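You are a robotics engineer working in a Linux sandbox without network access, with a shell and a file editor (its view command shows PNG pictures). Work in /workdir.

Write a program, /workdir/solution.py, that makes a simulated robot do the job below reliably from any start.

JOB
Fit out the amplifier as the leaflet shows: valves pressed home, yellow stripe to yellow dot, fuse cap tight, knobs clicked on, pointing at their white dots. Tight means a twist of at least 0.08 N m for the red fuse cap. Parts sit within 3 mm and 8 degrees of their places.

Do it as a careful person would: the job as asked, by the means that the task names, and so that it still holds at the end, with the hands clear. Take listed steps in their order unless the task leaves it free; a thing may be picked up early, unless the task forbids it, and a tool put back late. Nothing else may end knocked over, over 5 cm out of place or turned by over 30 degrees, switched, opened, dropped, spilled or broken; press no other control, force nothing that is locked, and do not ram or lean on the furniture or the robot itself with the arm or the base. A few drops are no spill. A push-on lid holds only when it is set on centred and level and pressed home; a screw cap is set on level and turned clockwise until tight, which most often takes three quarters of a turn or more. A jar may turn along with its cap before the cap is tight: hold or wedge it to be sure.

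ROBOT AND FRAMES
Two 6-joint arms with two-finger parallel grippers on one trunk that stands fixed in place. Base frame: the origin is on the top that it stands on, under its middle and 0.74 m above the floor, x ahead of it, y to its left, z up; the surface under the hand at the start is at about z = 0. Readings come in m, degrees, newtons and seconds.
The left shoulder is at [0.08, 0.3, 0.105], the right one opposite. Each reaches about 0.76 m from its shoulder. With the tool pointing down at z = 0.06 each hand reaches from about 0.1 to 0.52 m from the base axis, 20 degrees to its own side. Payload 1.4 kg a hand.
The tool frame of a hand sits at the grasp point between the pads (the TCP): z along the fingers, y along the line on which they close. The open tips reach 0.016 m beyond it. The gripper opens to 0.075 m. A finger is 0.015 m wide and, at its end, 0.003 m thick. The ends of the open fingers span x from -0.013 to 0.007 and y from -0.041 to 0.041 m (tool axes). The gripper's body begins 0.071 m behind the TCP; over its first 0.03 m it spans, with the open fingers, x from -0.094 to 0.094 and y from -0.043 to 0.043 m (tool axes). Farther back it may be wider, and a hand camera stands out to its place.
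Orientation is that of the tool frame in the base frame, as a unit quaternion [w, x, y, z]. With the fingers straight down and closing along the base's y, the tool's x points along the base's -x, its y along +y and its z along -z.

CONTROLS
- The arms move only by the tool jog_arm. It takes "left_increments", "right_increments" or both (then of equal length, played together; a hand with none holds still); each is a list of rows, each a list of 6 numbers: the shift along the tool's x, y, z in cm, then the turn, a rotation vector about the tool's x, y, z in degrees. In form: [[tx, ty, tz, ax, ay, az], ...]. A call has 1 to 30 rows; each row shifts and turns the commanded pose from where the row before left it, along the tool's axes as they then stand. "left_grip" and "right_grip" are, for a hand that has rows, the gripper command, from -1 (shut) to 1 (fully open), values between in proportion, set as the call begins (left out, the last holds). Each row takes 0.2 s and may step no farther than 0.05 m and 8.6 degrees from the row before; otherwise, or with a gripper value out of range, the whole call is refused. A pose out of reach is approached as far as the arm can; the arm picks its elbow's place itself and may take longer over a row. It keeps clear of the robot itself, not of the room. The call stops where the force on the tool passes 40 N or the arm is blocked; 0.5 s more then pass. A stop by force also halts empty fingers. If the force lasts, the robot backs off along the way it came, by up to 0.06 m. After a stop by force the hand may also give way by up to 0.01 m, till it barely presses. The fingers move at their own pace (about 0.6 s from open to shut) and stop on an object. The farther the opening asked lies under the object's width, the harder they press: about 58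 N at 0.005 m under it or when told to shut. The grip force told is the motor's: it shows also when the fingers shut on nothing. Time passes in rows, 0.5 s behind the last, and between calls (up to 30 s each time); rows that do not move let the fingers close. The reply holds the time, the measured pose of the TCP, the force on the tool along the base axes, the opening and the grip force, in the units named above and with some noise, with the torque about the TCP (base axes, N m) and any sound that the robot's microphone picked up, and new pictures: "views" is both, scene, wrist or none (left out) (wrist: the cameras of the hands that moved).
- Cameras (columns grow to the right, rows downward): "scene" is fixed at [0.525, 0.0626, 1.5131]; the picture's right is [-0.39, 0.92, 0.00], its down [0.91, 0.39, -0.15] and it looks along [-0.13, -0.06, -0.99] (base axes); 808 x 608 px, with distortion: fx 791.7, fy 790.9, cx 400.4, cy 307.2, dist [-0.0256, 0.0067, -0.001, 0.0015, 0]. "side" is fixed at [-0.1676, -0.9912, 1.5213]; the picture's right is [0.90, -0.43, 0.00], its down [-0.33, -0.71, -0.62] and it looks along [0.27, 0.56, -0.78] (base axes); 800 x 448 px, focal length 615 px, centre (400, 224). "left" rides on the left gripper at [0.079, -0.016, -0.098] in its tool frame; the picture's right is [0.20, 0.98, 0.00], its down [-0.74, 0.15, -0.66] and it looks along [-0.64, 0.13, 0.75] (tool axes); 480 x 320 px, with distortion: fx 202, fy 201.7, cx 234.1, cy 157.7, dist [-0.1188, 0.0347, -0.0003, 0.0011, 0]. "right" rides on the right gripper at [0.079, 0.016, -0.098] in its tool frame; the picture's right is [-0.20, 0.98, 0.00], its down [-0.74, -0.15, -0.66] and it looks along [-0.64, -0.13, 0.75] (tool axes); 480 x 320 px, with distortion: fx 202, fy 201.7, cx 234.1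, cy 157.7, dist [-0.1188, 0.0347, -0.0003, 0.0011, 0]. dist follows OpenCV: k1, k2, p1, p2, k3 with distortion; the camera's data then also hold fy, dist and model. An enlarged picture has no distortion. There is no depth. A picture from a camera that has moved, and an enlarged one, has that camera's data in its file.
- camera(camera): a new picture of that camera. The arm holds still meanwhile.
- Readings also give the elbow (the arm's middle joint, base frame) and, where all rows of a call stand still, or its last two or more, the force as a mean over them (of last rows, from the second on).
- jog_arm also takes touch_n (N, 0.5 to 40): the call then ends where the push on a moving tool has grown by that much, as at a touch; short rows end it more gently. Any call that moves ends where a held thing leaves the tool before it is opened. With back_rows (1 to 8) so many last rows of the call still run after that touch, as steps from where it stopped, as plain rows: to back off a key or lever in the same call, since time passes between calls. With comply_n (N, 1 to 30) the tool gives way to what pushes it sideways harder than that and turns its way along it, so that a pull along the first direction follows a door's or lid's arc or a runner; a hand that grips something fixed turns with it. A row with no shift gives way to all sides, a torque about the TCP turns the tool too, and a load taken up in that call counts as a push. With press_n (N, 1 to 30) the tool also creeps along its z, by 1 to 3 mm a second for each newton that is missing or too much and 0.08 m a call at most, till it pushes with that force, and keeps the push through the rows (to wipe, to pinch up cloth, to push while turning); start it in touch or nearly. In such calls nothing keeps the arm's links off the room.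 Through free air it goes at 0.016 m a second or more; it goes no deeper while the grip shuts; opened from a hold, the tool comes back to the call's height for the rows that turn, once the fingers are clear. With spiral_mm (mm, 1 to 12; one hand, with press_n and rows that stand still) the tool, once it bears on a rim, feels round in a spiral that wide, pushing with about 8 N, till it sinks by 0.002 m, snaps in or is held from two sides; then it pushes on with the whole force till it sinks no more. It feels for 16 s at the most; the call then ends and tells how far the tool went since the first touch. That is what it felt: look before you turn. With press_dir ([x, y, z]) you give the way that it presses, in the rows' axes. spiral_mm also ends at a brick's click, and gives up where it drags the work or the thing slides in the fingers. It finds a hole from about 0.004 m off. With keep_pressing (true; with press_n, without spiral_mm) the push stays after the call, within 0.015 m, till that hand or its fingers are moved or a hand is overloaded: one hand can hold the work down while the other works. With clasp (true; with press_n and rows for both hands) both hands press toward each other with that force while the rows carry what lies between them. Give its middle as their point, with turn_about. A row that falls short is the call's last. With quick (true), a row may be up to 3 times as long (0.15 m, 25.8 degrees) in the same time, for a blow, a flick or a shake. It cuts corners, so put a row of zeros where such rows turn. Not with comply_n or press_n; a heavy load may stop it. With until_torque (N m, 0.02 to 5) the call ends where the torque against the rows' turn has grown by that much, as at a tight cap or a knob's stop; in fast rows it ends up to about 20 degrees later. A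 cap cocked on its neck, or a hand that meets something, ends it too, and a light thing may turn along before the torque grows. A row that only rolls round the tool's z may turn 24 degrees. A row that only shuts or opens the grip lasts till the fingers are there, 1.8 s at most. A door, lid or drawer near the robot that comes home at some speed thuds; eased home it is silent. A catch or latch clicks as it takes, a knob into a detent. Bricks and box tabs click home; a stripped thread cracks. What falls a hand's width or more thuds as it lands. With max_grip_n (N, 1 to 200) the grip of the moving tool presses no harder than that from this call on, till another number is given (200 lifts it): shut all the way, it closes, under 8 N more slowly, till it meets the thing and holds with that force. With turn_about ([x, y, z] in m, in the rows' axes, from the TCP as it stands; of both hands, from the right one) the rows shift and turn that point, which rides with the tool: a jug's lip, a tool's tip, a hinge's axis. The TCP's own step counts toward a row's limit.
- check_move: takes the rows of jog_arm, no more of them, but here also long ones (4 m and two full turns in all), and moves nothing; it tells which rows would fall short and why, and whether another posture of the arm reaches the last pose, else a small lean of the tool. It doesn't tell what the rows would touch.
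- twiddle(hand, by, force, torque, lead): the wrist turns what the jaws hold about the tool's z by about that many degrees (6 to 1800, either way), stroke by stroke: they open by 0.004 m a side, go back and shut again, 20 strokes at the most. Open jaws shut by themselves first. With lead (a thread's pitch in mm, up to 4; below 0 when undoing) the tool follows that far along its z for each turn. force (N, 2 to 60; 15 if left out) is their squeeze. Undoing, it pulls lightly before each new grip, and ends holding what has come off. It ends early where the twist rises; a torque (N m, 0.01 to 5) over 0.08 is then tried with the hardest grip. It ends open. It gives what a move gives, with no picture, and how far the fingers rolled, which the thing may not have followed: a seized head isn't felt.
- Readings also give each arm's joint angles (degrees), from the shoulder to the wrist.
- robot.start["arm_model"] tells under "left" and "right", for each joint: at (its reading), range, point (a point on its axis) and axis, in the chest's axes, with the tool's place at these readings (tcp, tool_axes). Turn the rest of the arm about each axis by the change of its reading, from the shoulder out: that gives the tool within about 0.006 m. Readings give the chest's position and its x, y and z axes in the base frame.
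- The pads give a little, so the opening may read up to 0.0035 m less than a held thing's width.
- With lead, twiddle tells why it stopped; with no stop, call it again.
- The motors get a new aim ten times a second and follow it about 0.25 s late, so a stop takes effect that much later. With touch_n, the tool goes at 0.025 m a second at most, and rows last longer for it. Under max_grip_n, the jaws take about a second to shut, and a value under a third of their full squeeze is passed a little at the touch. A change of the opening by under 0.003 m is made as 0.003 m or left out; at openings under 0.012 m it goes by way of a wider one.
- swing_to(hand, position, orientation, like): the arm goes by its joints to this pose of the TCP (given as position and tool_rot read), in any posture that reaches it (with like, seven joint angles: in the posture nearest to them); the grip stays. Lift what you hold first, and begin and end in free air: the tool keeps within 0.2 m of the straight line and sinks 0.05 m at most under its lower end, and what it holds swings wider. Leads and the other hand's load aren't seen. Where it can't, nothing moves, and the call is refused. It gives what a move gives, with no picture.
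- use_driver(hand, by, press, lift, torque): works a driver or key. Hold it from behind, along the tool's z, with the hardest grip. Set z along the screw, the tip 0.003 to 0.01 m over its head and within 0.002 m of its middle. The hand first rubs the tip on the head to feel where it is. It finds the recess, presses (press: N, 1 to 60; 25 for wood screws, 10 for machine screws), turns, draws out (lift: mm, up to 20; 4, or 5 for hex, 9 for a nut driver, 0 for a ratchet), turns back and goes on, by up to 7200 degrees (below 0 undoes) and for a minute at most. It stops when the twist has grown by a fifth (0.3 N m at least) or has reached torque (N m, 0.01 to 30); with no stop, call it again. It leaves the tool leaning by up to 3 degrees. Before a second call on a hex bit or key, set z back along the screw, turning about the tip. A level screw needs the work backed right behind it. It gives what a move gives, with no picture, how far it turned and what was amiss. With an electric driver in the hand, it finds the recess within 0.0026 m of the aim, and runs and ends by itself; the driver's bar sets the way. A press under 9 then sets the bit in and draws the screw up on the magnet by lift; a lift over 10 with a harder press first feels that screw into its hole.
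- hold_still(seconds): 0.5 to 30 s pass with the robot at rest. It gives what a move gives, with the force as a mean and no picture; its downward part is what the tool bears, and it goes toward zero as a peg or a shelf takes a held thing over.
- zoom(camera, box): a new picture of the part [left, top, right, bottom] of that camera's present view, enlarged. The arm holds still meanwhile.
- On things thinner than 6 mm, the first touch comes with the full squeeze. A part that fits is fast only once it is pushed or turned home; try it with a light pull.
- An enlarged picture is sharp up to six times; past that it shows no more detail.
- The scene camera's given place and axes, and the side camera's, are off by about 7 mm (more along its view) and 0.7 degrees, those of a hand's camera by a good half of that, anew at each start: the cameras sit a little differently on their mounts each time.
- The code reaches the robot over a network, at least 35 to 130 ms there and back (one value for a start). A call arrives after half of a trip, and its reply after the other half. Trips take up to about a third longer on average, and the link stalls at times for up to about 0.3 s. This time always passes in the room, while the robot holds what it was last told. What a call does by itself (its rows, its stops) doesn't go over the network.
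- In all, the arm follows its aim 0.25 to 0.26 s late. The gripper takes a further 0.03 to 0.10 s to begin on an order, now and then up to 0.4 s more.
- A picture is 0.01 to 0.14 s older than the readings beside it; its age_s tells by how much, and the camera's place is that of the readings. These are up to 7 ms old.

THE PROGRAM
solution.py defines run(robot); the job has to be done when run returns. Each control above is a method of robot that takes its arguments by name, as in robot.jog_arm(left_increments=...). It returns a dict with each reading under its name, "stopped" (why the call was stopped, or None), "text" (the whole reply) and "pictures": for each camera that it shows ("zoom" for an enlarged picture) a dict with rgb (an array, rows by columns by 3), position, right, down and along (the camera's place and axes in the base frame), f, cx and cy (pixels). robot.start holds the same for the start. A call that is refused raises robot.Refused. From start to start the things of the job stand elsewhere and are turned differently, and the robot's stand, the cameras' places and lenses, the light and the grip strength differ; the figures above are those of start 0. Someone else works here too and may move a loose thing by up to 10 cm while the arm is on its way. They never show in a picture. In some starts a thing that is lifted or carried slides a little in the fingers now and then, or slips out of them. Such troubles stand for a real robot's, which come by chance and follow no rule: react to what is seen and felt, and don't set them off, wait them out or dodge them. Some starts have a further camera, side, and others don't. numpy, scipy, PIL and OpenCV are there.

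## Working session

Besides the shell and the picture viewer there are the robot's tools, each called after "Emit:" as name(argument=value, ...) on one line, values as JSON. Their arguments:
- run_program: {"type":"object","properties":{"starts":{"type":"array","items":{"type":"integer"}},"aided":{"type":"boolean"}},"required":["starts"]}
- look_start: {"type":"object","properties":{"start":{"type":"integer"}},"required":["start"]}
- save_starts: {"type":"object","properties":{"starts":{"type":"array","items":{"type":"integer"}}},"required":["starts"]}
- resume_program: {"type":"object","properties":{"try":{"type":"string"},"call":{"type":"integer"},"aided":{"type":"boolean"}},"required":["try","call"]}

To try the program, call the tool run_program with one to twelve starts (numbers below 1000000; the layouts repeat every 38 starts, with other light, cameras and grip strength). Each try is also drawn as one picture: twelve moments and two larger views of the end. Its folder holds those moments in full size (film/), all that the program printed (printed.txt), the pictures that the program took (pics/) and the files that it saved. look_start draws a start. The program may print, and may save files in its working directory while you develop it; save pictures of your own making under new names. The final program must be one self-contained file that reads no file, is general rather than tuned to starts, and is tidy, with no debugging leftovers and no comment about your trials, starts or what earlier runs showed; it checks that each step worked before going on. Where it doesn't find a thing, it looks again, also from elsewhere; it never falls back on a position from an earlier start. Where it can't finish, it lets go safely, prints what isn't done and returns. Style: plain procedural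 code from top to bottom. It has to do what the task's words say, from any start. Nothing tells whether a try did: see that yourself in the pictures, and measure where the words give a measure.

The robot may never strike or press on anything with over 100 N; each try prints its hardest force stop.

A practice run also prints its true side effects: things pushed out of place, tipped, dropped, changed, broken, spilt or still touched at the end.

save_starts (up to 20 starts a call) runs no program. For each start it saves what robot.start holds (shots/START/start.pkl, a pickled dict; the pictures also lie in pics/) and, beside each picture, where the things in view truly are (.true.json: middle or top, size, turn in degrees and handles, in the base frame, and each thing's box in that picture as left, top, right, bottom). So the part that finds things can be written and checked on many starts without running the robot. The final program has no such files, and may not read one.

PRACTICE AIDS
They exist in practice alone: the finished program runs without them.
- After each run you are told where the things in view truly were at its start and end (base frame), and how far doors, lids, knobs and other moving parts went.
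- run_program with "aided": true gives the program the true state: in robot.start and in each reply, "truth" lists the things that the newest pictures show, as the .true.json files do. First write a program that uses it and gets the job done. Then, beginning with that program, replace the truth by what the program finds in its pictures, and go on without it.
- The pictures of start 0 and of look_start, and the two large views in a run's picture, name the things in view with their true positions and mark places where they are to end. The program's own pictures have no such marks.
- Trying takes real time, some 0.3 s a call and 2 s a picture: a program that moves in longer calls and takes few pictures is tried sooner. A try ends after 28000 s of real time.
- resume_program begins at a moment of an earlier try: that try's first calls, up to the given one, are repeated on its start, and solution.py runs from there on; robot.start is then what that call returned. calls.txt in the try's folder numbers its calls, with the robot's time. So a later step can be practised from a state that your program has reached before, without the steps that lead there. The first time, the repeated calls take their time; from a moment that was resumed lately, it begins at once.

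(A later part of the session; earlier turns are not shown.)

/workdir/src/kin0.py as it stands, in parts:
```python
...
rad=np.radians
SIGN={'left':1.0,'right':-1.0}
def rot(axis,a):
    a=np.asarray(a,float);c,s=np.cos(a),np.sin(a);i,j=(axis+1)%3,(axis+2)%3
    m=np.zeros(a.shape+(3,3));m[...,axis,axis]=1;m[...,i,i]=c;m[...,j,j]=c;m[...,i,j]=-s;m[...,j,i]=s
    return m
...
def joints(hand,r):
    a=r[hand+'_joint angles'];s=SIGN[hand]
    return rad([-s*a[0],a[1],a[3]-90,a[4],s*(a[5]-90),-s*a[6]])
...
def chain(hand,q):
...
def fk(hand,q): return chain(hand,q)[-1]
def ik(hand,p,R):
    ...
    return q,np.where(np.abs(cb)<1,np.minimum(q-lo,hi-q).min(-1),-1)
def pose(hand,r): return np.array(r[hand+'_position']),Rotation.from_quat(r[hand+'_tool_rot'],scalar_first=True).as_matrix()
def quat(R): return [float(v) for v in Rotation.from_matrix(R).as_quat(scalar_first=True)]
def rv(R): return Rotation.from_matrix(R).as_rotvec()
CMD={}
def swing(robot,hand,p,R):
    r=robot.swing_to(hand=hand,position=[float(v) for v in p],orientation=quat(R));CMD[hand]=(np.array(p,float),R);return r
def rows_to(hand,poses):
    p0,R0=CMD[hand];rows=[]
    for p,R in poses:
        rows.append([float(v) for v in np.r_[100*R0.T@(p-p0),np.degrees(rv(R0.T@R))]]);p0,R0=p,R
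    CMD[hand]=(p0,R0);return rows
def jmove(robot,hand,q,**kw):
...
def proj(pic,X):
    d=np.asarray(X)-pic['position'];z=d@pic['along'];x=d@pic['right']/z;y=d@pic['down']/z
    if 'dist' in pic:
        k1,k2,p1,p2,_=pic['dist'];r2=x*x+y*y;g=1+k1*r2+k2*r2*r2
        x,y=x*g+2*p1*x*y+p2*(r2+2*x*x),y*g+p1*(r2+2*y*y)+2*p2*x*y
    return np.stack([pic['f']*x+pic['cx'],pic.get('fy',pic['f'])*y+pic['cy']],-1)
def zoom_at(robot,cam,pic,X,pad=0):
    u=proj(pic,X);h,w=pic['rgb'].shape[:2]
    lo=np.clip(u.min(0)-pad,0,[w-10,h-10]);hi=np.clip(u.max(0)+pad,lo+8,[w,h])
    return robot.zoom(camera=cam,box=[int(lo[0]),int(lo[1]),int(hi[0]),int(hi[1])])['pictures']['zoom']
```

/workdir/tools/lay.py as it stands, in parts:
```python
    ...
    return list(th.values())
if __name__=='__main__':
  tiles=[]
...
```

```bash
cd /workdir; ls runs; head -40 runs/005*/printed.txt
```

```text
003_start1
004_start0
005_start0
005_start38
==> runs/005_start0/printed.txt <==
left 54
[ -5.31   9.65  -3.43  74.99 -38.21 -25.95] err [ 0.11  0.15 -0.27  0.01  0.11  0.15] ik [-0.    0.08 -0.06  0.07  0.01 -0.02] [ 1.34  0.79 -0.03] [-0.1, -0.6, -1.5] None
[ -6.19   6.68  -2.03  77.32 -44.64 -31.49] err [ 0.19  0.62 -0.37  0.18  0.04  0.19] ik [ 0.01 -0.11  0.03 -0.06  0.06 -0.1 ] [ 2.11  0.98 -1.21] [0.7, 0.6, 0.7] None
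[-10.28   6.93  -5.67  81.74 -33.46 -41.84] err [ 0.28  0.17 -0.03 -0.34 -0.14  0.14] ik [-0.06  0.   -0.06  0.11  0.06  0.01] [ 1.85  0.69 -0.42] [-0.4, 0.5, -0.1] None
[-18.41  14.31 -23.41  77.91 -37.25 -51.31] err [ 0.31 -0.31  0.91 -0.41  0.05  0.01] ik [ 0.03  0.16 -0.28  0.23 -0.03  0.14] [ 0.6   2.19 -2.11] [1.0, -0.4, 0.5] None
[-17.72  28.52 -31.72  79.63 -37.45 -55.61] err [ 0.02 -0.22 -0.38  0.17  0.15  0.01] ik [ 0.02  0.19 -0.28  0.3  -0.05  0.14] [-0.07  0.55  2.74] [-0.3, 0.4, -0.6] None
[-26.64   3.72  -9.04  77.89 -21.41 -66.01] err [ 0.34  0.08 -0.26  0.41 -0.59  0.61] ik [ 0.01  0.02 -0.05  0.08  0.06  0.01] [-0.43  1.17  1.31] [1.0, 0.2, 0.5] None
[-24.46   5.59 -11.64  61.45 -21.35 -87.57] err [ 0.26 -0.09  0.24  0.05 -0.15  0.27] ik [-0.02  0.01 -0.08  0.14 -0.03  0.12] [-0.47  1.57 -0.76] [-0.1, 0.2, 0.5] None
[ -30.28    5.87  -13.58   73.12   -4.38 -100.54] err [-0.02  0.03 -0.02 -0.12  0.08  0.34] ik [ 0.01  0.07  0.01 -0.02  0.   -0.01] [ 0.53 -0.21 -0.48] [-0.2, 0.2, 0.2] None
[-40.05   8.97 -12.48  76.51   5.34 -96.18] err [ 0.05 -0.37  0.18 -0.31 -0.14 -0.02] ik [ 0.06 -0.    0.02  0.02 -0.04  0.08] [0.09 0.18 1.64] [-0.3, 1.0, 0.0] None
[-22.76 -17.33  14.79  74.14 -15.8  -84.13] err [-0.04  0.03 -0.29  0.36  0.2   0.13] ik [-0.04  0.01 -0.08  0.12  0.02 -0.09] [-0.69  0.51  1.  ] [0.5, -0.3, 0.4] None
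[-10.7  -18.32  27.89  53.26 -35.78 -73.23] err [ 0.1   0.02 -0.09  0.54  0.18  0.13] ik [-0.04  0.01 -0.12  0.07  0.08  0.02] [-0.7   0.97 -0.32] [0.2, -0.2, 0.6] None
[ -8.69 -15.68  30.81  32.45 -42.07 -60.46] err [-0.01 -0.52  0.09  0.15  0.17 -0.34] ik [ 0.03  0.04 -0.02 -0.05 -0.08  0.13] [-1.02  0.38  1.68] [-0.7, 0.1, 0.5] None
[  0.47 -18.66  39.08  26.63 -46.46 -87.91] err [-0.07  0.06  0.02  0.27  0.26  0.21] ik [ 0.05  0.07 -0.03 -0.06 -0.09 -0.07] [ 0.04  0.16 -1.27] [0.9, -0.9, 0.0] None
[-14.64 -14.7   21.29  53.23 -28.83 -99.99] err [ 0.04 -0.3   0.51 -0.43 -0.17 -0.11] ik [-0.03 -0.03  0.05 -0.04  0.07  0.01] [-0.69  0.03 -0.75] [-0.1, 0.1, -0.3] None
[   4.5   -26.66   31.08   70.11  -49.6  -113.39] err [-0.2   0.06  0.32 -0.71  0.1  -0.01] ik [ 0.    0.11 -0.2   0.12  0.05  0.08] [ 1.18 -0.44 -0.99] [-0.5, 0.1, -0.4] None
[-30.36 -13.45  14.89  47.24 -10.09 -76.05] err [ 0.16 -0.15  0.41 -0.14 -0.21  0.05] ik [ 0.01  0.04 -0.01 -0.02  0.12  0.02] [-0.07  0.94 -1.68] [0.0, 0.3, -0.2] None
[ -48.06  -20.07   23.4    42.47   12.81 -102.26] err [ 0.06  0.17  0.   -0.17 -0.31  0.26] ik [ 0.08 -0.01 -0.02  0.06 -0.06  0.01] [ 0.16 -0.62 -0.56] [-0.1, 0.4, 1.1] None
[ -42.25  -24.87   34.86   27.11   12.74 -107.75] err [-0.15  0.07 -0.16  0.29  0.06 -0.25] ik [-0.1   0.04 -0.08  0.06  0.04 -0.06] [-0.82 -0.92  0.15] [-0.9, 0.0, 0.2] None
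[-16.19   5.9   -9.41  81.6  -29.98 -98.26] err [ 0.09 -0.2   0.51 -0.4  -0.02 -0.04] ik [-0.06 -0.02 -0.04 -0.01 -0.06 -0.05] [-0.05  0.05 -0.59] [1.2, -0.2, 0.9] None
[-68.1   21.92 -17.87  77.11  49.93  16.65] err [-0.   -0.02 -0.43  0.39 -0.13 -0.25] ik [ 0.04 -0.05  0.06 -0.03 -0.02  0.09] [-0.27  0.37  1.6 ] [-0.5, 0.9, -0.6] None
[-66.38  13.41 -10.73  77.56  44.57  37.77] err [-0.12  0.79 -0.77  0.24  0.33 -0.37] ik [-0.03 -0.02  0.03 -0.07  0.    0.06] [ 0.81 -2.86 -0.33] [0.4, -0.3, 0.2] None
[-72.06   8.72  -9.85  75.24  40.93  56.37] err [ 0.16  0.28  0.05 -0.14  0.17  0.13] ik [-0.06  0.04 -0.02  0.02  0.04  0.07] [ 1.23 -0.53 -1.28] [-0.4, -1.4, -0.4] None
[-80.11  10.09   3.21  77.64  53.66  77.84] err [ 0.11  0.21 -0.41  0.36 -0.06 -0.04] ik [-0.01  0.07 -0.03  0.01 -0.01 -0.08] [ 0.48 -0.31  0.3 ] [0.3, 0.4, 0.6] None
[-79.66   1.52  17.81  63.18  54.39  77.76] err [-0.14  0.88 -0.81  0.72 -0.29 -0.66] ik [-0.03  0.03 -0.11  0.06  0.03 -0.01] [-0.76 -2.59 -1.07] [0.0, -0.2, 0.0] None
[-78.47  -7.63  26.56  46.43  51.1   81.56] err [-0.23  0.53 -0.66  0.57  0.2  -0.46] ik [ 0.06  0.01 -0.01 -0.05 -0.04  0.06] [-0.35 -1.75  0.76] [0.4, -1.0, 0.0] None
[-67.37   3.7   15.24  43.05  45.26  88.15] err [-0.23 -0.4   0.36  0.15  0.24 -0.15] ik [ 0.03  0.08 -0.04  0.09  0.05  0.02] [-1.49  1.55  0.4 ] [-0.1, 0.1, -0.6] None
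[-58.71 -14.6   10.69  68.6   20.33  99.02] err [ 0.01  0.1   0.31 -0.4  -0.03 -0.02] ik [ 0.03 -0.06  0.02 -0.09 -0.03  0.12] [ 0.59 -0.97 -1.37] [0.1, -0.3, -0.1] None
[-48.7   -7.02   7.05  69.97   7.1  103.03] err [-0.3   0.02 -0.05 -0.17  0.4  -0.33] ik [-0.05  0.07 -0.    0.07  0.02 -0.02] [-0.13 -0.98  0.33] [-0.5, 0.2, -0.1] None
[-46.01  -6.27   2.54  80.51  -0.37  88.41] err [-0.29  0.17  0.16 -0.21  0.07 -0.21] ik [-0.04 -0.02 -0.06 -0.    0.06 -0.06] [-0.3  -1.55 -0.93] [-0.8, -0.3, -0.6] None
[-32.92  -2.2   -3.75  67.48  -3.51 101.25] err [ 0.12 -0.6   1.15 -0.18  0.21 -0.15] ik [-0.07 -0.03  0.05 -0.03  0.17 -0.11] [-2.33  3.23 -3.21] [-0.7, 0.7, 0.4] None
[-28.64   6.1  -14.25  78.31  -7.62  92.93] err [-0.06 -0.8   1.45 -0.81  0.22  0.27] ik [-0.08  0.03 -0.07  0.07  0.07  0.  ] [-1.58  0.85 -1.72] [0.0, 0.2, 0.4] None
[-30.    -4.94   7.42  54.7  -18.25 104.36] err [ 0.2   0.24 -0.02 -0.   -0.05 -0.16] ik [ 0.03  0.02 -0.09 -0.01 -0.08  0.02] [ 1.29  0.62 -0.95] [1.0, -0.1, 0.0] None
[-32.6    5.52 -21.28  82.29  -5.11  53.34] err [ 0.2  -0.52  0.68 -0.39 -0.19  0.06] ik [-0.   -0.05  0.08 -0.03 -0.01  0.1 ] [-0.68  1.16 -0.23] [0.1, 0.0, 0.2] None
[-45.85  13.64 -19.93  82.3   10.04  50.11] err [ 0.15 -0.64  0.73 -0.2  -0.34  0.09] ik [-0.   -0.   -0.07  0.06  0.03  0.06] [-1.59  1.74  0.38] [0.2, 1.3, -0.7] None
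[-53.56   6.39 -17.81  82.42  13.39  49.63] err [ 0.16 -0.29  0.71 -0.32 -0.29  0.17] ik [-0.   -0.01  0.02 -0.04  0.09 -0.07] [-0.22  0.96 -1.84] [0.5, -0.4, -0.2] None
[-74.9  -22.04  36.83  46.96  47.8  108.85] err [ 0.2   0.24 -0.33  0.44 -0.2  -0.35] ik [ 0.06  0.03 -0.01 -0.1   0.12  0.05] [1.01 0.54 0.12] [0.1, 0.2, 0.9] None
right 35
[24.92 10.14 -6.46 72.52 33.18 48.77] err [ 0.08 -0.24 -0.14  0.18 -0.38  0.13] ik [-0.   -0.04 -0.05  0.03 -0.09 -0.06] [-0.36 -0.73  1.4 ] [0.7, 0.0, 0.4] None
[26.37  1.   -5.85 55.93 29.39 67.  ] err [-0.07  0.3   0.15  0.07  0.31 -0.1 ] ik [ 0.04 -0.15  0.18 -0.16  0.02  0.02] [-0.34  0.37 -2.32] [-0.9, -0.1, 0.4] None

==> runs/005_start38/printed.txt <==
left 51
[ -5.31   9.65  -3.43  74.99 -38.21 -25.95] err [ 0.21 -0.35 -0.17  0.41  0.31  0.35] ik [ 0.01  0.04 -0.19  0.2   0.08  0.04] [-0.96  2.29  2.17] [-0.5, 0.4, 0.2] None
[ -6.19   6.68  -2.03  77.32 -44.64 -31.49] err [ 0.29  0.22 -0.17  0.28  0.14  0.59] ik [-0.03 -0.1   0.1  -0.06  0.02 -0.05] [ 0.41  1.78 -0.81] [-0.4, 0.1, 1.0] None
[-10.28   6.93  -5.67  81.74 -33.46 -41.84] err [ 0.28 -0.23  0.37 -0.14 -0.24  0.04] ik [ 0.04  0.07 -0.08  0.08 -0.03  0.15] [-0.15  1.19 -0.02] [0.2, -0.1, 0.1] None
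[ -9.39   0.72   1.37  64.48 -45.57 -46.39] err [-0.21  0.08 -0.07  0.32  0.27  0.09] ik [-0.    0.03 -0.12  0.13  0.12  0.12] [-0.9  -0.31 -0.92] [0.5, -0.5, 0.1] None
[-23.01   4.58  -3.07  60.2  -23.74 -63.83] err [ 0.21 -0.58  0.47 -0.1  -0.16  0.03] ik [ 0.03 -0.04  0.07 -0.04 -0.1  -0.08] [-1.42  1.62  1.31] [-0.6, 0.9, -0.8] None
[-26.64   3.72  -9.04  77.89 -21.41 -66.01] err [ 0.34 -0.32  0.14  0.41 -0.29  0.31] ik [ 0.   -0.   -0.05 -0.02  0.07 -0.01] [-1.23  2.27  1.21] [0.0, -0.1, 1.2] None
[-18.41  14.31 -23.41  77.91 -37.25 -51.31] err [-0.09 -0.81  0.91 -0.31  0.05  0.01] ik [ 0.04  0.09 -0.19  0.15  0.07 -0.04] [-2.6   0.79  0.69] [-1.2, -0.5, -0.4] None
[-17.72  28.52 -31.72  79.63 -37.45 -55.61] err [-0.18 -0.62  0.82 -0.23  0.25  0.21] ik [-0.01 -0.01 -0.03  0.02  0.01 -0.05] [-2.67  0.05  0.04] [-0.2, -0.5, -0.4] None
[-24.46   5.59 -11.64  61.45 -21.35 -87.57] err [ 0.26  0.21 -0.06 -0.05 -0.45  0.07] ik [-0.   -0.02  0.05 -0.08 -0.05  0.02] [ 1.03  0.17 -0.26] [1.0, 0.4, -0.3] None
[ -30.28    5.87  -13.58   73.12   -4.38 -100.54] err [ 0.18  0.03  0.18 -0.12 -0.22  0.24] ik [-0.01  0.02 -0.04  0.02 -0.05  0.05] [ 0.23  0.29 -0.78] [0.9, 0.3, -0.8] None
[-28.79  -1.38  -8.68  65.31  -3.19 -91.85] err [ 0.19  0.28 -0.42  0.59 -0.41  0.15] ik [-0.    0.02  0.   -0.09 -0.02  0.09] [-0.31  0.17 -0.17] [0.1, -0.1, -0.9] None
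[-40.05   8.97 -12.48  76.51   5.34 -96.18] err [ 0.05 -0.27  0.08 -0.11 -0.34  0.08] ik [-0.06  0.02 -0.01  0.04  0.   -0.01] [-1.01 -0.52  1.44] [-0.3, 0.5, 0.4] None
[-22.76 -17.33  14.79  74.14 -15.8  -84.13] err [-0.54  0.13 -0.29  0.16  0.3  -0.47] ik [ 0.   -0.01  0.05  0.03 -0.03 -0.01] [-0.89 -1.49  0.4 ] [0.6, -0.3, -0.1] None
[-10.7  -18.32  27.89  53.26 -35.78 -73.23] err [-0.5  -0.18  0.11  0.04  0.58 -0.57] ik [-0.06  0.02 -0.15  0.11  0.04  0.03] [-1.2  -1.23 -0.32] [0.4, 0.1, 0.3] None
[ -8.69 -15.68  30.81  32.45 -42.07 -60.46] err [-0.01 -0.02 -0.11  0.15  0.07 -0.04] ik [-0.05  0.01 -0.01  0.1   0.05  0.11] [-0.32 -0.02  0.08] [0.4, 0.1, 0.2] None
[  0.47 -18.66  39.08  26.63 -46.46 -87.91] err [-0.17 -0.14  0.22 -0.03  0.26 -0.09] ik [ 0.05 -0.09  0.02 -0.02 -0.   -0.08] [-0.66 -0.24 -0.67] [-0.4, -0.3, -1.2] None
[-14.64 -14.7   21.29  53.23 -28.83 -99.99] err [-0.06 -0.5   0.61 -0.53  0.03 -0.11] ik [-0.02  0.1  -0.02  0.05 -0.03  0.1 ] [-1.09 -0.17 -0.75] [-0.5, -1.1, 0.0] None
[   4.5   -26.66   31.08   70.11  -49.6  -113.39] err [-0.1  -0.14 -0.08 -0.21  0.3  -0.01] ik [ 0.02  0.13 -0.03  0.06 -0.05  0.15] [0.38 0.06 0.11] [0.0, 0.8, 0.3] None
[-30.36 -13.45  14.89  47.24 -10.09 -76.05] err [-0.04 -0.05 -0.09  0.56 -0.01 -0.05] ik [-0.03 -0.07  0.   -0.06  0.04 -0.02] [-1.67  0.54  0.02] [-0.5, -0.3, -0.6] None
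[ -48.06  -20.07   23.4    42.47   12.81 -102.26] err [ 0.46  0.07 -0.1   0.23 -0.51  0.56] ik [ 0.03 -0.03 -0.02  0.05 -0.07  0.01] [ 0.36  1.38 -0.56] [0.7, -0.5, 0.4] None
[ -42.25  -24.87   34.86   27.11   12.74 -107.75] err [ 0.25  0.17 -0.16  0.29 -0.34  0.15] ik [-0.03 -0.09  0.07 -0.15 -0.04  0.06] [ 0.08  0.18 -0.35] [-0.2, -1.3, 1.1] None
[-16.19   5.9   -9.41  81.6  -29.98 -98.26] err [-0.11 -0.2   0.21 -0.3   0.18 -0.24] ik [ 0.07  0.07 -0.01  0.04 -0.06  0.  ] [ 0.25 -0.05 -0.29] [-0.4, -0.1, -0.1] None
[-66.38  13.41 -10.73  77.56  44.57  37.77] err [ 0.08 -0.11 -0.07  0.34 -0.07 -0.37] ik [ 0.01  0.04 -0.07  0.05 -0.03 -0.01] [-0.39  1.34  0.57] [0.7, 0.4, 0.0] None
[-72.06   8.72  -9.85  75.24  40.93  56.37] err [-0.04  0.18  0.15 -0.04  0.47 -0.37] ik [ 0.05 -0.05  0.05 -0.06  0.01  0.01] [ 0.63  0.47 -0.68] [0.3, -0.5, 0.1] None
[-80.11  10.09   3.21  77.64  53.66  77.84] err [ 0.01  0.01 -0.31  0.36 -0.06 -0.34] ik [ 0.06  0.01 -0.06  0.08 -0.13  0.  ] [-0.02  0.59  1.  ] [-0.2, -0.4, 0.3] None
[-79.66   1.52  17.81  63.18  54.39  77.76] err [-0.14  0.18 -0.01  0.22 -0.09 -0.06] ik [-0.03  0.04 -0.05 -0.05 -0.06  0.01] [-0.86 -0.79 -1.17] [-0.3, -1.2, 0.1] None
[-78.47  -7.63  26.56  46.43  51.1   81.56] err [-0.13  0.33 -0.46  0.47  0.1  -0.26] ik [-0.03  0.04 -0.03  0.15 -0.1  -0.06] [-0.65 -0.95  0.16] [0.2, 0.1, 0.8] None
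[-67.37   3.7   15.24  43.05  45.26  88.15] err [-0.13 -0.1   0.06  0.45  0.34 -0.55] ik [-0.05  0.01  0.02 -0.04  0.03 -0.01] [-1.19  1.45  0.2 ] [-0.2, -0.1, -0.7] None
[-58.71 -14.6   10.69  68.6   20.33  99.02] err [-0.49 -0.1   0.41 -0.    0.37 -0.32] ik [ 0.05 -0.01 -0.08  0.08 -0.02  0.08] [-1.61  0.03 -1.07] [-0.3, 0.1, -1.1] None
[-48.7   -7.02   7.05  69.97   7.1  103.03] err [ 0.   -0.68  0.65 -0.37  0.1   0.17] ik [ 0.07 -0.09  0.05  0.01 -0.   -0.02] [-0.83  1.92  0.63] [0.0, -0.3, -0.2] None
[-46.01  -6.27   2.54  80.51  -0.37  88.41] err [-0.39 -0.13  0.16 -0.01  0.27 -0.21] ik [ 0.09  0.01 -0.01 -0.02 -0.06  0.13] [-0.9  -0.35 -0.03] [-0.7, 0.2, -0.1] None
[-32.92  -2.2   -3.75  67.48  -3.51 101.25] err [-0.38 -0.3   0.55 -0.08  0.31 -0.55] ik [ 0.    0.03 -0.11  0.11  0.03 -0.04] [-2.43 -0.07 -1.31] [-0.7, -0.1, -0.3] None
[-30.    -4.94   7.42  54.7  -18.25 104.36] err [-0.5  -0.16  0.08  0.1   0.55 -0.46] ik [ 0.04  0.02 -0.04 -0.    0.02  0.08] [-1.51 -0.68  0.15] [-0.6, 0.4, -0.2] None
[-45.85  13.64 -19.93  82.3   10.04  50.11] err [-0.05 -0.24 -0.07 -0.1   0.06 -0.11] ik [-0.    0.09 -0.12  0.11 -0.09  0.03] [-0.19 -0.46  1.68] [-0.9, 0.1, -0.2] None
[-53.56   6.39 -17.81  82.42  13.39  49.63] err [ 0.06  0.41 -0.09 -0.12 -0.19  0.17] ik [-0.04 -0.14  0.08 -0.09 -0.    0.06] [ 0.78 -1.54 -1.44] [0.6, -0.5, -0.3] None
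[-74.9  -22.04  36.83  46.96  47.8  108.85] err [ 0.2   0.64 -0.63  0.44 -0.2  -0.45] ik [ 0.01  0.03  0.01  0.03  0.09 -0.01] [ 1.11 -0.66 -0.18] [0.1, -0.4, 1.2] None
right 35
[24.92 10.14 -6.46 72.52 33.18 48.77] err [-0.32 -0.04  0.16 -0.12 -0.08 -0.37] ik [-0.04 -0.07  0.07 -0.07 -0.02  0.01] [ 1.44 -2.03 -0.8 ] [0.4, 0.6, -0.6] None
[26.37  1.   -5.85 55.93 29.39 67.  ] err [-0.57 -0.1   0.75 -0.23  0.61 -0.4 ] ik [ 0.04  0.11 -0.17  0.08  0.01 -0.08] [ 0.66 -2.13 -2.62] [-0.3, 0.8, 0.1] None
```

```bash
cd /workdir; cat > tools/v1.py <<'E'
import sys;sys.path.insert(0,'src')
from kin0 import *
log=pickle.load(open('runs/005_start0/log.pkl','rb'))
pic=log[0][3]
# rectify at z
def rect(pic,c,yaw,z,S=2500,w=.36,h=.26):
    u,v=np.meshgrid(np.arange(int(w*S))/S-w/2,h/2-np.arange(int(h*S))/S)
    X=np.stack([u,v,0*u+z],-1)@rot(2,rad(yaw)).T+[c[0],c[1],0]
    m=proj(pic,X).astype(np.float32)
    return cv2.remap(pic['rgb'],m[...,0],m[...,1],cv2.INTER_CUBIC)
a=rect(pic,[.406,.035],-90,.05)
b=np.vstack([cv2.resize(log[k][3]['rgb'],(487,325)) for k in(5,20)])
cv2.imwrite('view/a.png',np.hstack([a,b])[...,::-1])
E
python3 tools/v1.py
```

```text
(no output)
```

View /workdir/view/a.png

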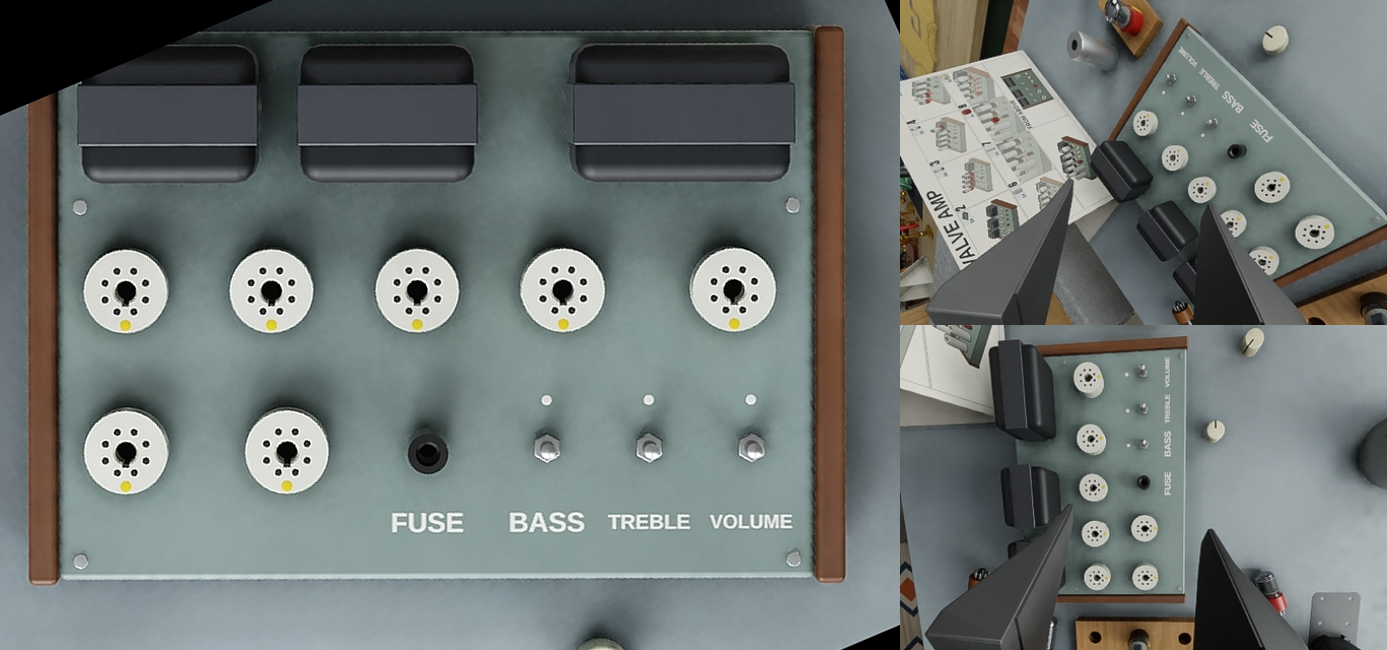

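```bash
cd /workdir; cat > tools/ba1.py <<'E'
import sys;sys.path.insert(0,'src')
from kin0 import *
from scipy.optimize import least_squares
from scipy import ndimage as ndi
np.set_printoptions(precision=2,suppress=True,linewidth=150)
SOCK=np.array([[-.124,.006],[-.066,.006],[-.008,.006],[.05,.006],[.118,.006],[-.124,-.058],[-.06,-.058]])
Z=.054
FE=[[x,y,Z] for x,y in SOCK]+[[x,y-.0138,Z] for x,y in SOCK]+[[x,-.039,.04] for x in(.044,.085,.126)]
FE=np.array(FE)
C=np.array([.406,.035,0]);RC=rot(2,rad(-90))
def setp(pic,p,R): return dict(pic,position=p,right=R[:,0],down=R[:,1],along=R[:,2])
def getp(pic): return np.array(pic['position']),Rotation.from_matrix(np.stack([pic['right'],pic['down'],pic['along']],1)).as_matrix()
S=6000;g=(np.arange(-170,171))/S
U,V=np.meshgrid(g,-g)
def templ():
    t=np.ones_like(U)
    for k in range(8):
        a=rad(22.5+45*k);t[np.hypot(U-.0087*np.cos(a),V-.0087*np.sin(a))<.0014]=0
    t[np.hypot(U,V)<.0045]=.5
    return cv2.GaussianBlur(t.astype(np.float32),(0,0),2)[100:241,100:241]
T=templ();M=((np.hypot(U,V)<.0115)&(np.hypot(U,V)>.0068))[100:241,100:241].astype(np.float32)
def patch(pic,X,img):
    P=(np.stack([U,V,0*U],-1)+X)@RC.T+C;m=proj(pic,P).astype(np.float32)
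    return cv2.remap(img,m[...,0],m[...,1],cv2.INTER_CUBIC)
def measure(pic,w):
    rgb=pic['rgb'].astype(np.float32);gray=rgb.mean(2);obs=[]
    for i,X in enumerate(FE):
        u=proj(pic,RC@X+C)
        if not(8<u[0]<gray.shape[1]-8 and 8<u[1]<gray.shape[0]-8):continue
        if i<7:
            sc=np.nan_to_num(cv2.matchTemplate(patch(pic,X,gray),T,cv2.TM_CCOEFF_NORMED,mask=M),posinf=0,neginf=0)
        else:
            im=(rgb[...,0]+rgb[...,1]-2*rgb[...,2]) if i<14 else gray
            t=cv2.GaussianBlur((np.hypot(U,V)<.002).astype(np.float32),(0,0),3)[150:191,150:191]
            sc=cv2.matchTemplate(patch(pic,X,im),t,cv2.TM_CCOEFF_NORMED)
        c=sc.shape[0]//2;k=int(w*S);sc=sc[c-k:c+k+1,c-k:c+k+1];j=np.unravel_index(sc.argmax(),sc.shape)
        if sc.max()>(.6 if i<7 else .8) and min(j)>0 and max(j)<2*k:
            obs.append((i,proj(pic,RC@(X+np.array([j[1]-k,k-j[0],0])/S)+C)))
    return obs
def pnp(pic,obs):
    p,R=getp(pic);X=FE[[o[0] for o in obs]]@RC.T+C;u=np.array([o[1] for o in obs])
    f=lambda x:setp(pic,p+x[:3],Rotation.from_rotvec(x[3:]).as_matrix()@R)
    r=least_squares(lambda x:np.r_[(proj(f(x),X)-u).ravel(),x*3],np.zeros(6),loss='soft_l1',f_scale=.5)
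    return f(r.x),np.median(abs(r.fun))
def coarse(pic):
    rgb=pic['rgb'].astype(np.float32);w=rgb.min(2)
    gx=np.arange(-.22,.22,.001);X=np.stack(np.meshgrid(gx,gx,Z,indexing='xy'),-1)[:,:,0]
    m=proj(pic,X@RC.T+C).astype(np.float32);im=cv2.remap(w,m[...,0],m[...,1],cv2.INTER_LINEAR,borderMode=cv2.BORDER_REPLICATE)
    k=np.hypot(*np.mgrid[-26:27,-26:27]);k=(k<15)/(k<15).sum()-((k>19)&(k<26))/((k>19)&(k<26)).sum()
    sc=cv2.filter2D(im,-1,k.astype(np.float32));best=None
    for a in np.arange(-8,8.1,1):
      for s in(.94,1,1.06):
        o=(s*SOCK@rot(2,rad(a))[:2,:2].T*1000+220).round().astype(int)
        tot=sum(np.clip(sc[y-50:y+51,x-50:x+51],0,None) for x,y in o);j=np.unravel_index(tot.argmax(),tot.shape)
        if best is None or tot.max()>best[0]:best=(tot.max(),o+[j[1]-50,j[0]-50])
    obs=[]
    for i,(x,y) in enumerate(best[1]):
        q=sc[y-6:y+7,x-6:x+7];j=np.unravel_index(q.argmax(),q.shape)
        if q.max()>25:obs.append((i,m[y-6+j[0],x-6+j[1]]))
    return obs
if __name__=='__main__':
  views=[]
  for st in(0,38):
    for h,cmd,r,pic in pickle.load(open(f'runs/005_start{st}/log.pkl','rb'))[2:]:
        o=coarse(pic)
        if len(o)<4:continue
        p2,e=pnp(pic,o)
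        for w in(.005,.003,.002):
            o=measure(p2,w)
            if len(o)>=8:p2,e=pnp(p2,o)
        if len(o)>=11 and e<.6:views.append((st,h,r,pic,p2,o))
  print(len(views))
  from scipy.sparse import lil_matrix
  n=len(views);F0=FE.copy()
  def res(x):
    F=F0+x[:FE.size].reshape(-1,3);out=[(F-F0).ravel()*300]
    for k,v in enumerate(views):
        p,R=getp(v[4]);y=x[FE.size+6*k:][:6]
        out.append((proj(setp(v[4],p+y[:3],Rotation.from_rotvec(y[3:]).as_matrix()@R),F[[o[0] for o in v[5]]]@RC.T+C)-np.array([o[1] for o in v[5]])).ravel())
    return np.concatenate(out)
  x=np.zeros(FE.size+6*n);J=lil_matrix((len(res(x)),len(x)));J[:,:FE.size]=1;a=FE.size
  for k,v in enumerate(views):J[a:a+2*len(v[5]),FE.size+6*k:FE.size+6*k+6]=1;a+=2*len(v[5])
  r=least_squares(res,x,jac_sparsity=J,loss='soft_l1',f_scale=.5,x_scale='jac',max_nfev=40)
  print((F0+r.x[:FE.size].reshape(-1,3))*1000,np.median(abs(r.fun)))
  out=[]
  for k,v in enumerate(views):
    p,R=getp(v[4]);y=r.x[FE.size+6*k:][:6];out.append((v[0],v[1],v[2],getp(v[3]),(p+y[:3],Rotation.from_rotvec(y[3:]).as_matrix()@R)))
  pickle.dump(out,open('view/ba1.pkl','wb'))
E
time python3 tools/ba1.py
```

```text
141
[[-123.96    5.83   54.04]
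 [ -66.      5.88   54.04]
 [  -8.01    5.91   54.02]
 [  50.      5.96   54.  ]
 [ 118.04    5.97   54.02]
 [-123.96  -58.15   53.97]
 [ -60.01  -58.12   53.91]
 [-123.99   -7.68   54.03]
 [ -66.01   -7.65   54.  ]
 [  -8.02   -7.65   54.03]
 [  50.01   -7.61   54.01]
 [ 118.08   -7.54   53.96]
 [-123.97  -71.69   53.99]
 [ -60.03  -71.65   53.95]
 [  43.86  -39.17   40.05]
 [  84.94  -39.13   39.97]
 [ 126.03  -39.13   40.  ]] 0.03231474893948416
real	1m56.756s
user	1m43.632s
sys	0m18.243s
```

```bash
cd /workdir; cat > tools/cal1.py <<'E'
import sys;sys.path.insert(0,'src')
from kin0 import *
from scipy.optimize import least_squares
np.set_printoptions(precision=2,suppress=True,linewidth=170)
D=pickle.load(open('view/ba1.pkl','rb'))
E=lambda v:Rotation.from_rotvec(v).as_matrix()
def grav(h,q):
    ch=chain(h,q);m=[0,1.47,.98,.47,.4,.7]
    com=[ch[0][0],(ch[1][0]+ch[2][0])/2,(ch[2][0]+ch[3][0])/2,ch[4][0],ch[4][0],ch[5][0]-ch[5][1]@np.array([.044,0,.1])]
    ax=[ch[0][1][...,2],ch[1][1][...,1],ch[1][1][...,1],ch[1][1][...,1],ch[3][1][...,2],ch[4][1][...,0]]
    return np.stack([sum((np.cross(com[k]-ch[min(j,4)][0],[0,0,-9.8*m[k]])*ax[j]).sum(-1) for k in range(j,6)) for j in range(6)],-1)
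for st in(0,38):
  for h in SIGN:
    d=[x for x in D if x[0]==st and x[1]==h]
    P=np.array([pose(h,x[2])[0] for x in d]);R=np.array([pose(h,x[2])[1] for x in d]);q=np.array([joints(h,x[2]) for x in d])
    q=ik(h,P,R)[0]
    Cp=np.array([x[4][0] for x in d]);CR=np.array([x[4][1] for x in d])
    cp=np.mean([R[i].T@(d[i][3][0]-P[i]) for i in range(len(d))],0);cR=Rotation.from_matrix([R[i].T@d[i][3][1] for i in range(len(d))]).mean().as_matrix()
    print(st,h,len(d),'raw',np.linalg.norm(P+R@cp-Cp,axis=1).mean()*1000,np.degrees(np.linalg.norm(rv((R@cR).transpose(0,2,1)@CR),axis=1)).mean())
    g=grav(h,q);sg=np.sign(np.diff(q,axis=0,prepend=q[:1]))
    for name in('off','off+grav','off+grav+sgn','off+grav+gain','off+grav+sin','off+grav+base','all'):
        def res(x):
            dq=x[:6]+0*q
            if 'grav' in name or name=='all':dq=dq+g*x[13:19]
            if 'sgn' in name or name=='all':dq=dq+sg*x[19:25]
            if 'gain' in name:dq=dq+q*x[19:25]
            if 'sin' in name or name=='all':dq=dq+np.sin(q)*x[25:31]+np.cos(q)*x[31:37]
            p,r=fk(h,q+dq);p=p+r@(cp+x[6:9]);r=r@E(x[9:12])@cR;p=p+[0,0,x[12]]
            if 'base' in name or name=='all':p=p@E(x[37:40]).T+x[40:43];r=E(x[37:40])@r
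            return np.r_[((p-Cp)*1000).ravel(),(np.degrees(rv(r@CR.transpose(0,2,1)))*3).ravel(),x*2]
        r=least_squares(res,np.zeros(43));n=len(d)*3;x=r.x
        print('  %-14s'%name,'rms mm %.2f deg %.2f'%(r.fun[:n].std(),r.fun[n:2*n].std()/3),*(('off',np.degrees(x[:6]),'cam',x[6:9]*1000,np.degrees(x[9:12]),'z %.1f'%(x[12]*1000),'g',np.degrees(x[13:19])) if name in('off','off+grav') else ()), np.degrees(x[19:25]) if 'sgn' in name else '')
E
python3 tools/cal1.py
```

```text
0 left 36 raw 15.778479721238224 3.329479089365974
  off            rms mm 1.15 deg 0.34 off [-0.36  0.08 -0.61  0.71 -0.32  1.48] cam [-0.11  1.42 -0.99] [0.64 0.28 1.47] z -17.4 g [0. 0. 0. 0. 0. 0.] 
  off+grav       rms mm 1.13 deg 0.32 off [-0.36 -0.03 -2.31  0.85 -0.32  1.49] cam [-0.13  1.3  -0.83] [0.66 0.26 1.48] z -18.2 g [-0.    0.03  0.26  0.13 -0.24  0.  ] 
  off+grav+sgn   rms mm 1.09 deg 0.31 [-0.08 -0.03  0.08 -0.04  0.06  0.07]
  off+grav+gain  rms mm 1.11 deg 0.30 
  off+grav+sin   rms mm 0.99 deg 0.30 
  off+grav+base  rms mm 0.54 deg 0.11 
  all            rms mm 0.45 deg 0.09 
0 right 35 raw 19.075025485484822 4.633477941093533
  off            rms mm 3.53 deg 0.51 off [ 2.2  -0.81 -1.93 -1.79 -0.14  1.3 ] cam [  2.04   4.05 -14.08] [-0.67 -0.67  1.27] z -30.9 g [0. 0. 0. 0. 0. 0.] 
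  off+grav       rms mm 3.19 deg 0.55 off [ 2.23 -1.79  3.97 -3.01 -0.17  1.31] cam [  1.32   4.05 -12.49] [-0.56 -1.12  1.28] z -27.3 g [ 0.    0.09 -0.84  0.69 -3.3   0.  ] 
  off+grav+sgn   rms mm 3.15 deg 0.54 [-0.05 -0.26 -0.3  -0.02  0.02  0.03]
  off+grav+gain  rms mm 2.84 deg 0.52 
  off+grav+sin   rms mm 2.62 deg 0.55 
  off+grav+base  rms mm 0.50 deg 0.12 
  all            rms mm 0.37 deg 0.10 
38 left 36 raw 19.74063004694828 3.0762521030501193
  off            rms mm 1.07 deg 0.30 off [-0.29  0.18 -0.02  0.23 -0.42  1.43] cam [-3.5   2.73  3.32] [0.   0.02 1.41] z -13.6 g [0. 0. 0. 0. 0. 0.] 
  off+grav       rms mm 1.05 deg 0.29 off [-0.29  0.03 -1.25  0.32 -0.42  1.43] cam [-3.53  2.63  3.47] [ 0.01 -0.01  1.42] z -14.3 g [-0.    0.03  0.19  0.14 -0.23  0.  ] 
  off+grav+sgn   rms mm 1.02 deg 0.28 [-0.07 -0.02  0.04 -0.01  0.06  0.07]
  off+grav+gain  rms mm 1.03 deg 0.28 
  off+grav+sin   rms mm 0.95 deg 0.28 
  off+grav+base  rms mm 0.50 deg 0.10 
  all            rms mm 0.41 deg 0.09 
38 right 34 raw 21.291609519581556 4.666759131191431
  off            rms mm 3.64 deg 0.54 off [ 2.21 -0.87 -1.87 -1.8  -0.18  1.25] cam [  2.35  -0.08 -21.04] [-0.97 -0.29  1.25] z -30.7 g [0. 0. 0. 0. 0. 0.] 
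  off+grav       rms mm 3.32 deg 0.58 off [ 2.23 -1.77  3.78 -2.91 -0.21  1.26] cam [  1.67  -0.08 -19.42] [-0.84 -0.74  1.26] z -27.4 g [ 0.    0.08 -0.81  0.63 -3.39  0.  ] 
  off+grav+sgn   rms mm 3.29 deg 0.56 [-0.   -0.22 -0.3  -0.04  0.05  0.03]
  off+grav+gain  rms mm 2.96 deg 0.54 
  off+grav+sin   rms mm 2.73 deg 0.56 
  off+grav+base  rms mm 0.50 deg 0.12 
  all            rms mm 0.42 deg 0.10 
```

```bash
cd /workdir; cat > tools/cal2.py <<'E'
exec(open('tools/cal1.py').read().split('for st in')[0])
for st in(0,38):
  for h in SIGN:
    d=[x for x in D if x[0]==st and x[1]==h]
    P=np.array([pose(h,x[2])[0] for x in d]);R=np.array([pose(h,x[2])[1] for x in d]);q0=np.array([joints(h,x[2]) for x in d])
    # fuse readings
    q=[]
    for i in range(len(d)):
        def f(y):
            p,r=fk(h,y);return np.r_[(p-P[i])/1e-4,rv(r@R[i].T)/7e-4,(y-q0[i])/rad(.04)]
        q.append(least_squares(f,q0[i]).x)
    q=np.array(q);P,R=fk(h,q)
    Cp=np.array([x[4][0] for x in d]);CR=np.array([x[4][1] for x in d])
    cps=[R[i].T@(d[i][3][0]-P[i]) for i in range(len(d))]
    cp=np.mean(cps,0);cRs=Rotation.from_matrix([R[i].T@d[i][3][1] for i in range(len(d))]);cR=cRs.mean().as_matrix()
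    print(st,h,'cam given',cp*1000,'std',np.std(cps,0)*1000,np.degrees((cRs.mean().inv()*cRs).as_rotvec()).std(0))
    g=grav(h,q);sg=np.sign(np.diff(q,axis=0,prepend=q[:1]));B=np.array([.06,.3*SIGN[h],.06])
    for name in('base','tilt','trans','grav+base','grav+base+sgn','grav+base+sin','grav+base+gain'):
        def res(x):
            dq=x[:6]+0*q
            if 'grav' in name:dq=dq+g*x[13:19]
            if 'sgn' in name:dq=dq+sg*x[19:25]
            if 'gain' in name:dq=dq+q*x[19:25]
            if 'sin' in name:dq=dq+np.sin(q)*x[25:31]+np.cos(q)*x[31:37]
            p,r=fk(h,q+dq);p=p+r@(cp+x[6:9]);r=r@E(x[9:12])@cR;p=p+[0,0,x[12]]
            if name!='trans':p=(p-B)@E([*x[37:39],0]).T+B;r=E([*x[37:39],0])@r
            if name!='tilt':p=p+[*x[40:42],0]
            return np.r_[((p-Cp)*1000).ravel(),(np.degrees(rv(r@CR.transpose(0,2,1)))*3).ravel(),x*5]
        r=least_squares(res,np.zeros(43));n=len(d)*3;x=r.x
        print('  %-14s'%name,'%.2f mm %.2f deg'%(r.fun[:n].std(),r.fun[n:2*n].std()/3),*(('off',np.degrees(x[:6]),'cam',x[6:9]*1000,np.degrees(x[9:12]),'B',np.degrees(x[37:39]),x[[40,41,12]]*1000,'g',np.degrees(x[14:18])) if name in('base','grav+base') else ()), np.degrees(x[19:25]) if 'sgn' in name or 'gain' in name else '')
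E
python3 tools/cal2.py
```

```text
0 left cam given [ 78.43 -16.32 -97.44] std [0.59 0.32 0.22] [0.05 0.04 0.03]
  base           0.56 mm 0.12 deg off [ 0.33  0.46 -0.1   0.33 -1.07  1.53] cam [0.02 1.63 0.22] [0.36 0.2  1.52] B [ 0.37 -0.97] [  0.27  -0.02 -15.23] g [-0.  0. -0. -0.] 
  tilt           0.56 mm 0.12 deg 
  trans          0.96 mm 0.22 deg 
  grav+base      0.53 mm 0.10 deg off [ 0.31  0.59 -0.27  0.04 -1.05  1.54] cam [0.11 1.6  1.32] [0.39 0.24 1.52] B [ 0.09 -1.28] [  0.45  -0.22 -14.04] g [0.02 0.07 0.34 0.92] 
  grav+base+sgn  0.46 mm 0.09 deg [-0.09 -0.    0.   -0.02 -0.01 -0.01]
  grav+base+sin  0.51 mm 0.10 deg 
  grav+base+gain 0.52 mm 0.10 deg [-0.07 -0.69 -0.11 -0.4   0.01  0.01]
0 right cam given [ 78.67  16.17 -98.  ] std [0.4  0.46 0.19] [0.04 0.07 0.04]
  base           0.53 mm 0.12 deg off [-0.58  0.9  -0.05 -4.91  1.4   0.5 ] cam [ 1.01  4.36 -1.82] [ 0.04 -0.47  0.47] B [-0.21 -0.82] [-21.7   -1.93  -8.26] g [ 0. -0. -0.  0.] 
  tilt           2.37 mm 0.30 deg 
  trans          0.83 mm 0.15 deg 
  grav+base      0.50 mm 0.12 deg off [-0.59  0.73 -0.56 -4.72  1.41  0.49] cam [ 1.01  4.39 -1.48] [ 0.05 -0.46  0.46] B [-0.   -1.03] [-21.    -1.16  -9.11] g [0.04 0.09 0.05 0.52] 
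  grav+base+sgn  0.41 mm 0.10 deg [-0.09 -0.03 -0.05 -0.03  0.02 -0.01]
  grav+base+sin  0.49 mm 0.11 deg 
  grav+base+gain 0.50 mm 0.11 deg [-0.16  0.61  0.15  0.39 -0.26 -0.01]
38 left cam given [ 78.51 -16.07 -97.79] std [0.45 0.78 0.21] [0.06 0.05 0.03]
  base           0.55 mm 0.11 deg off [ 0.42  0.53  0.41 -0.14 -1.09  1.51] cam [-3.5   2.88  4.48] [-0.31  0.02  1.49] B [ 0.32 -0.82] [ -0.34  -0.34 -11.63] g [ 0.  0.  0. -0.] 
  tilt           0.55 mm 0.11 deg 
  trans          0.84 mm 0.19 deg 
  grav+base      0.50 mm 0.10 deg off [ 0.39  0.59 -0.04 -0.33 -1.07  1.51] cam [-3.36  2.84  5.54] [-0.29  0.05  1.5 ] B [-0.  -1.2] [  0.21  -0.7  -10.78] g [0.04 0.12 0.27 1.05] 
  grav+base+sgn  0.41 mm 0.08 deg [-0.1  -0.03 -0.01  0.01 -0.01 -0.02]
  grav+base+sin  0.49 mm 0.09 deg 
  grav+base+gain 0.50 mm 0.10 deg [-0.05  0.03  0.11  0.31 -0.23  0.02]
38 right cam given [ 78.49  16.31 -97.72] std [0.53 0.32 0.23] [0.07 0.04 0.03]
  base           0.49 mm 0.12 deg off [-0.67  0.87 -0.06 -4.87  1.41  0.41] cam [ 1.11  0.4  -9.02] [-0.23 -0.04  0.41] B [-0.19 -0.81] [-22.18  -1.32  -8.5 ] g [ 0.  0. -0. -0.] 
  tilt           2.44 mm 0.32 deg 
  trans          0.80 mm 0.15 deg 
  grav+base      0.47 mm 0.11 deg off [-0.68  0.76 -0.56 -4.72  1.42  0.41] cam [ 1.12  0.42 -8.63] [-0.23 -0.03  0.41] B [ 0.01 -1.02] [-21.63  -0.71  -9.08] g [0.03 0.09 0.02 0.56] 
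  grav+base+sgn  0.43 mm 0.10 deg [-0.06 -0.02 -0.02 -0.01  0.04  0.  ]
  grav+base+sin  0.45 mm 0.11 deg 
  grav+base+gain 0.46 mm 0.11 deg [-0.24 -1.17  0.26  0.53 -0.27  0.01]
```

```bash
cd /workdir
cat > src/e2.py <<'E'
def run(robot):
    np.set_printoptions(precision=2,suppress=True,linewidth=150)
    s=robot.start;log=[];h='left';sc=s['pictures']['scene']
    for g in SIGN: r=swing(robot,g,*fk(g,rad([0,-30,0,60,0,0])))
    jmove(robot,'right',rad([-50,-30,0,60,0,0]))
    box=np.array([[a,b,c] for a in(-.12,.1) for b in(-.11,.11) for c in(-.25,.02)])
    P=np.array([.62,.06,.3]);z=np.array([.56,-.24,0]);z/=np.linalg.norm(z)
    for roll,grip in((0,1),(0,-1),(90,-1),(-90,1)):
        x=np.array([0,0,-1.]);R=np.stack([x,np.cross(z,x),z],1)@rot(2,rad(roll))
        q,m=ik(h,P+R@[.044,0,0],R);jmove(robot,h,q);r=robot.jog_arm(left_increments=[[0]*6]*4,left_grip=grip)
        p,R=pose(h,r);log.append((r,zoom_at(robot,'scene',sc,p+box@R.T),zoom_at(robot,'side',s['pictures']['side'],p+box@R.T),robot.camera(camera=h)['pictures'][h]))
    pickle.dump(log,open('log.pkl','wb'))
    jmove(robot,h,rad([0,-10,0,60,0,0]))
    rng=np.random.default_rng(0)
    for mode in('iter','iter','iter','dither','dither','dither'):
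        q=rad([-20,20,-10,60,10,10])+rng.uniform(-.1,.1,6);P,R=fk(h,q);r=jmove(robot,h,q);out=[]
        for k in range(6):
            p,Rm=pose(h,r);out.append('%s %.2f'%((p-P)*1000,np.degrees(np.linalg.norm(rv(Rm@R.T)))))
            if mode=='iter':
                r=robot.jog_arm(left_increments=rows_to(h,[(CMD[h][0]+P-p,R@Rm.T@CMD[h][1])]))
            else:
                qc=ik(h,*CMD[h])[0]
                if k: qc=qc+.8*(q-ik(h,p,Rm)[0])
                r=robot.jog_arm(left_increments=rows_to(h,[fk(h,qc+rad(a)*np.array([1,1,-1,1,1,1])) for a in(1,-.8,.6,-.5,.4,-.3,.2,0)]))
        print(mode,' | '.join(out))
    for j in range(6):
        qc=ik(h,*CMD[h])[0];q0=ik(h,*pose(h,r))[0];out=[]
        for a in list(np.arange(.2,1.5,.2))+list(np.arange(1.2,-.5,-.2)):
            r=robot.jog_arm(left_increments=rows_to(h,[fk(h,qc+rad(a)*np.eye(6)[j])]));out.append(np.degrees(joints(h,r)[j]-qc[j])-a)
        print(j,np.array(out))
E
cat src/kin0.py src/e2.py > solution.py
```

```text
(no output)
```

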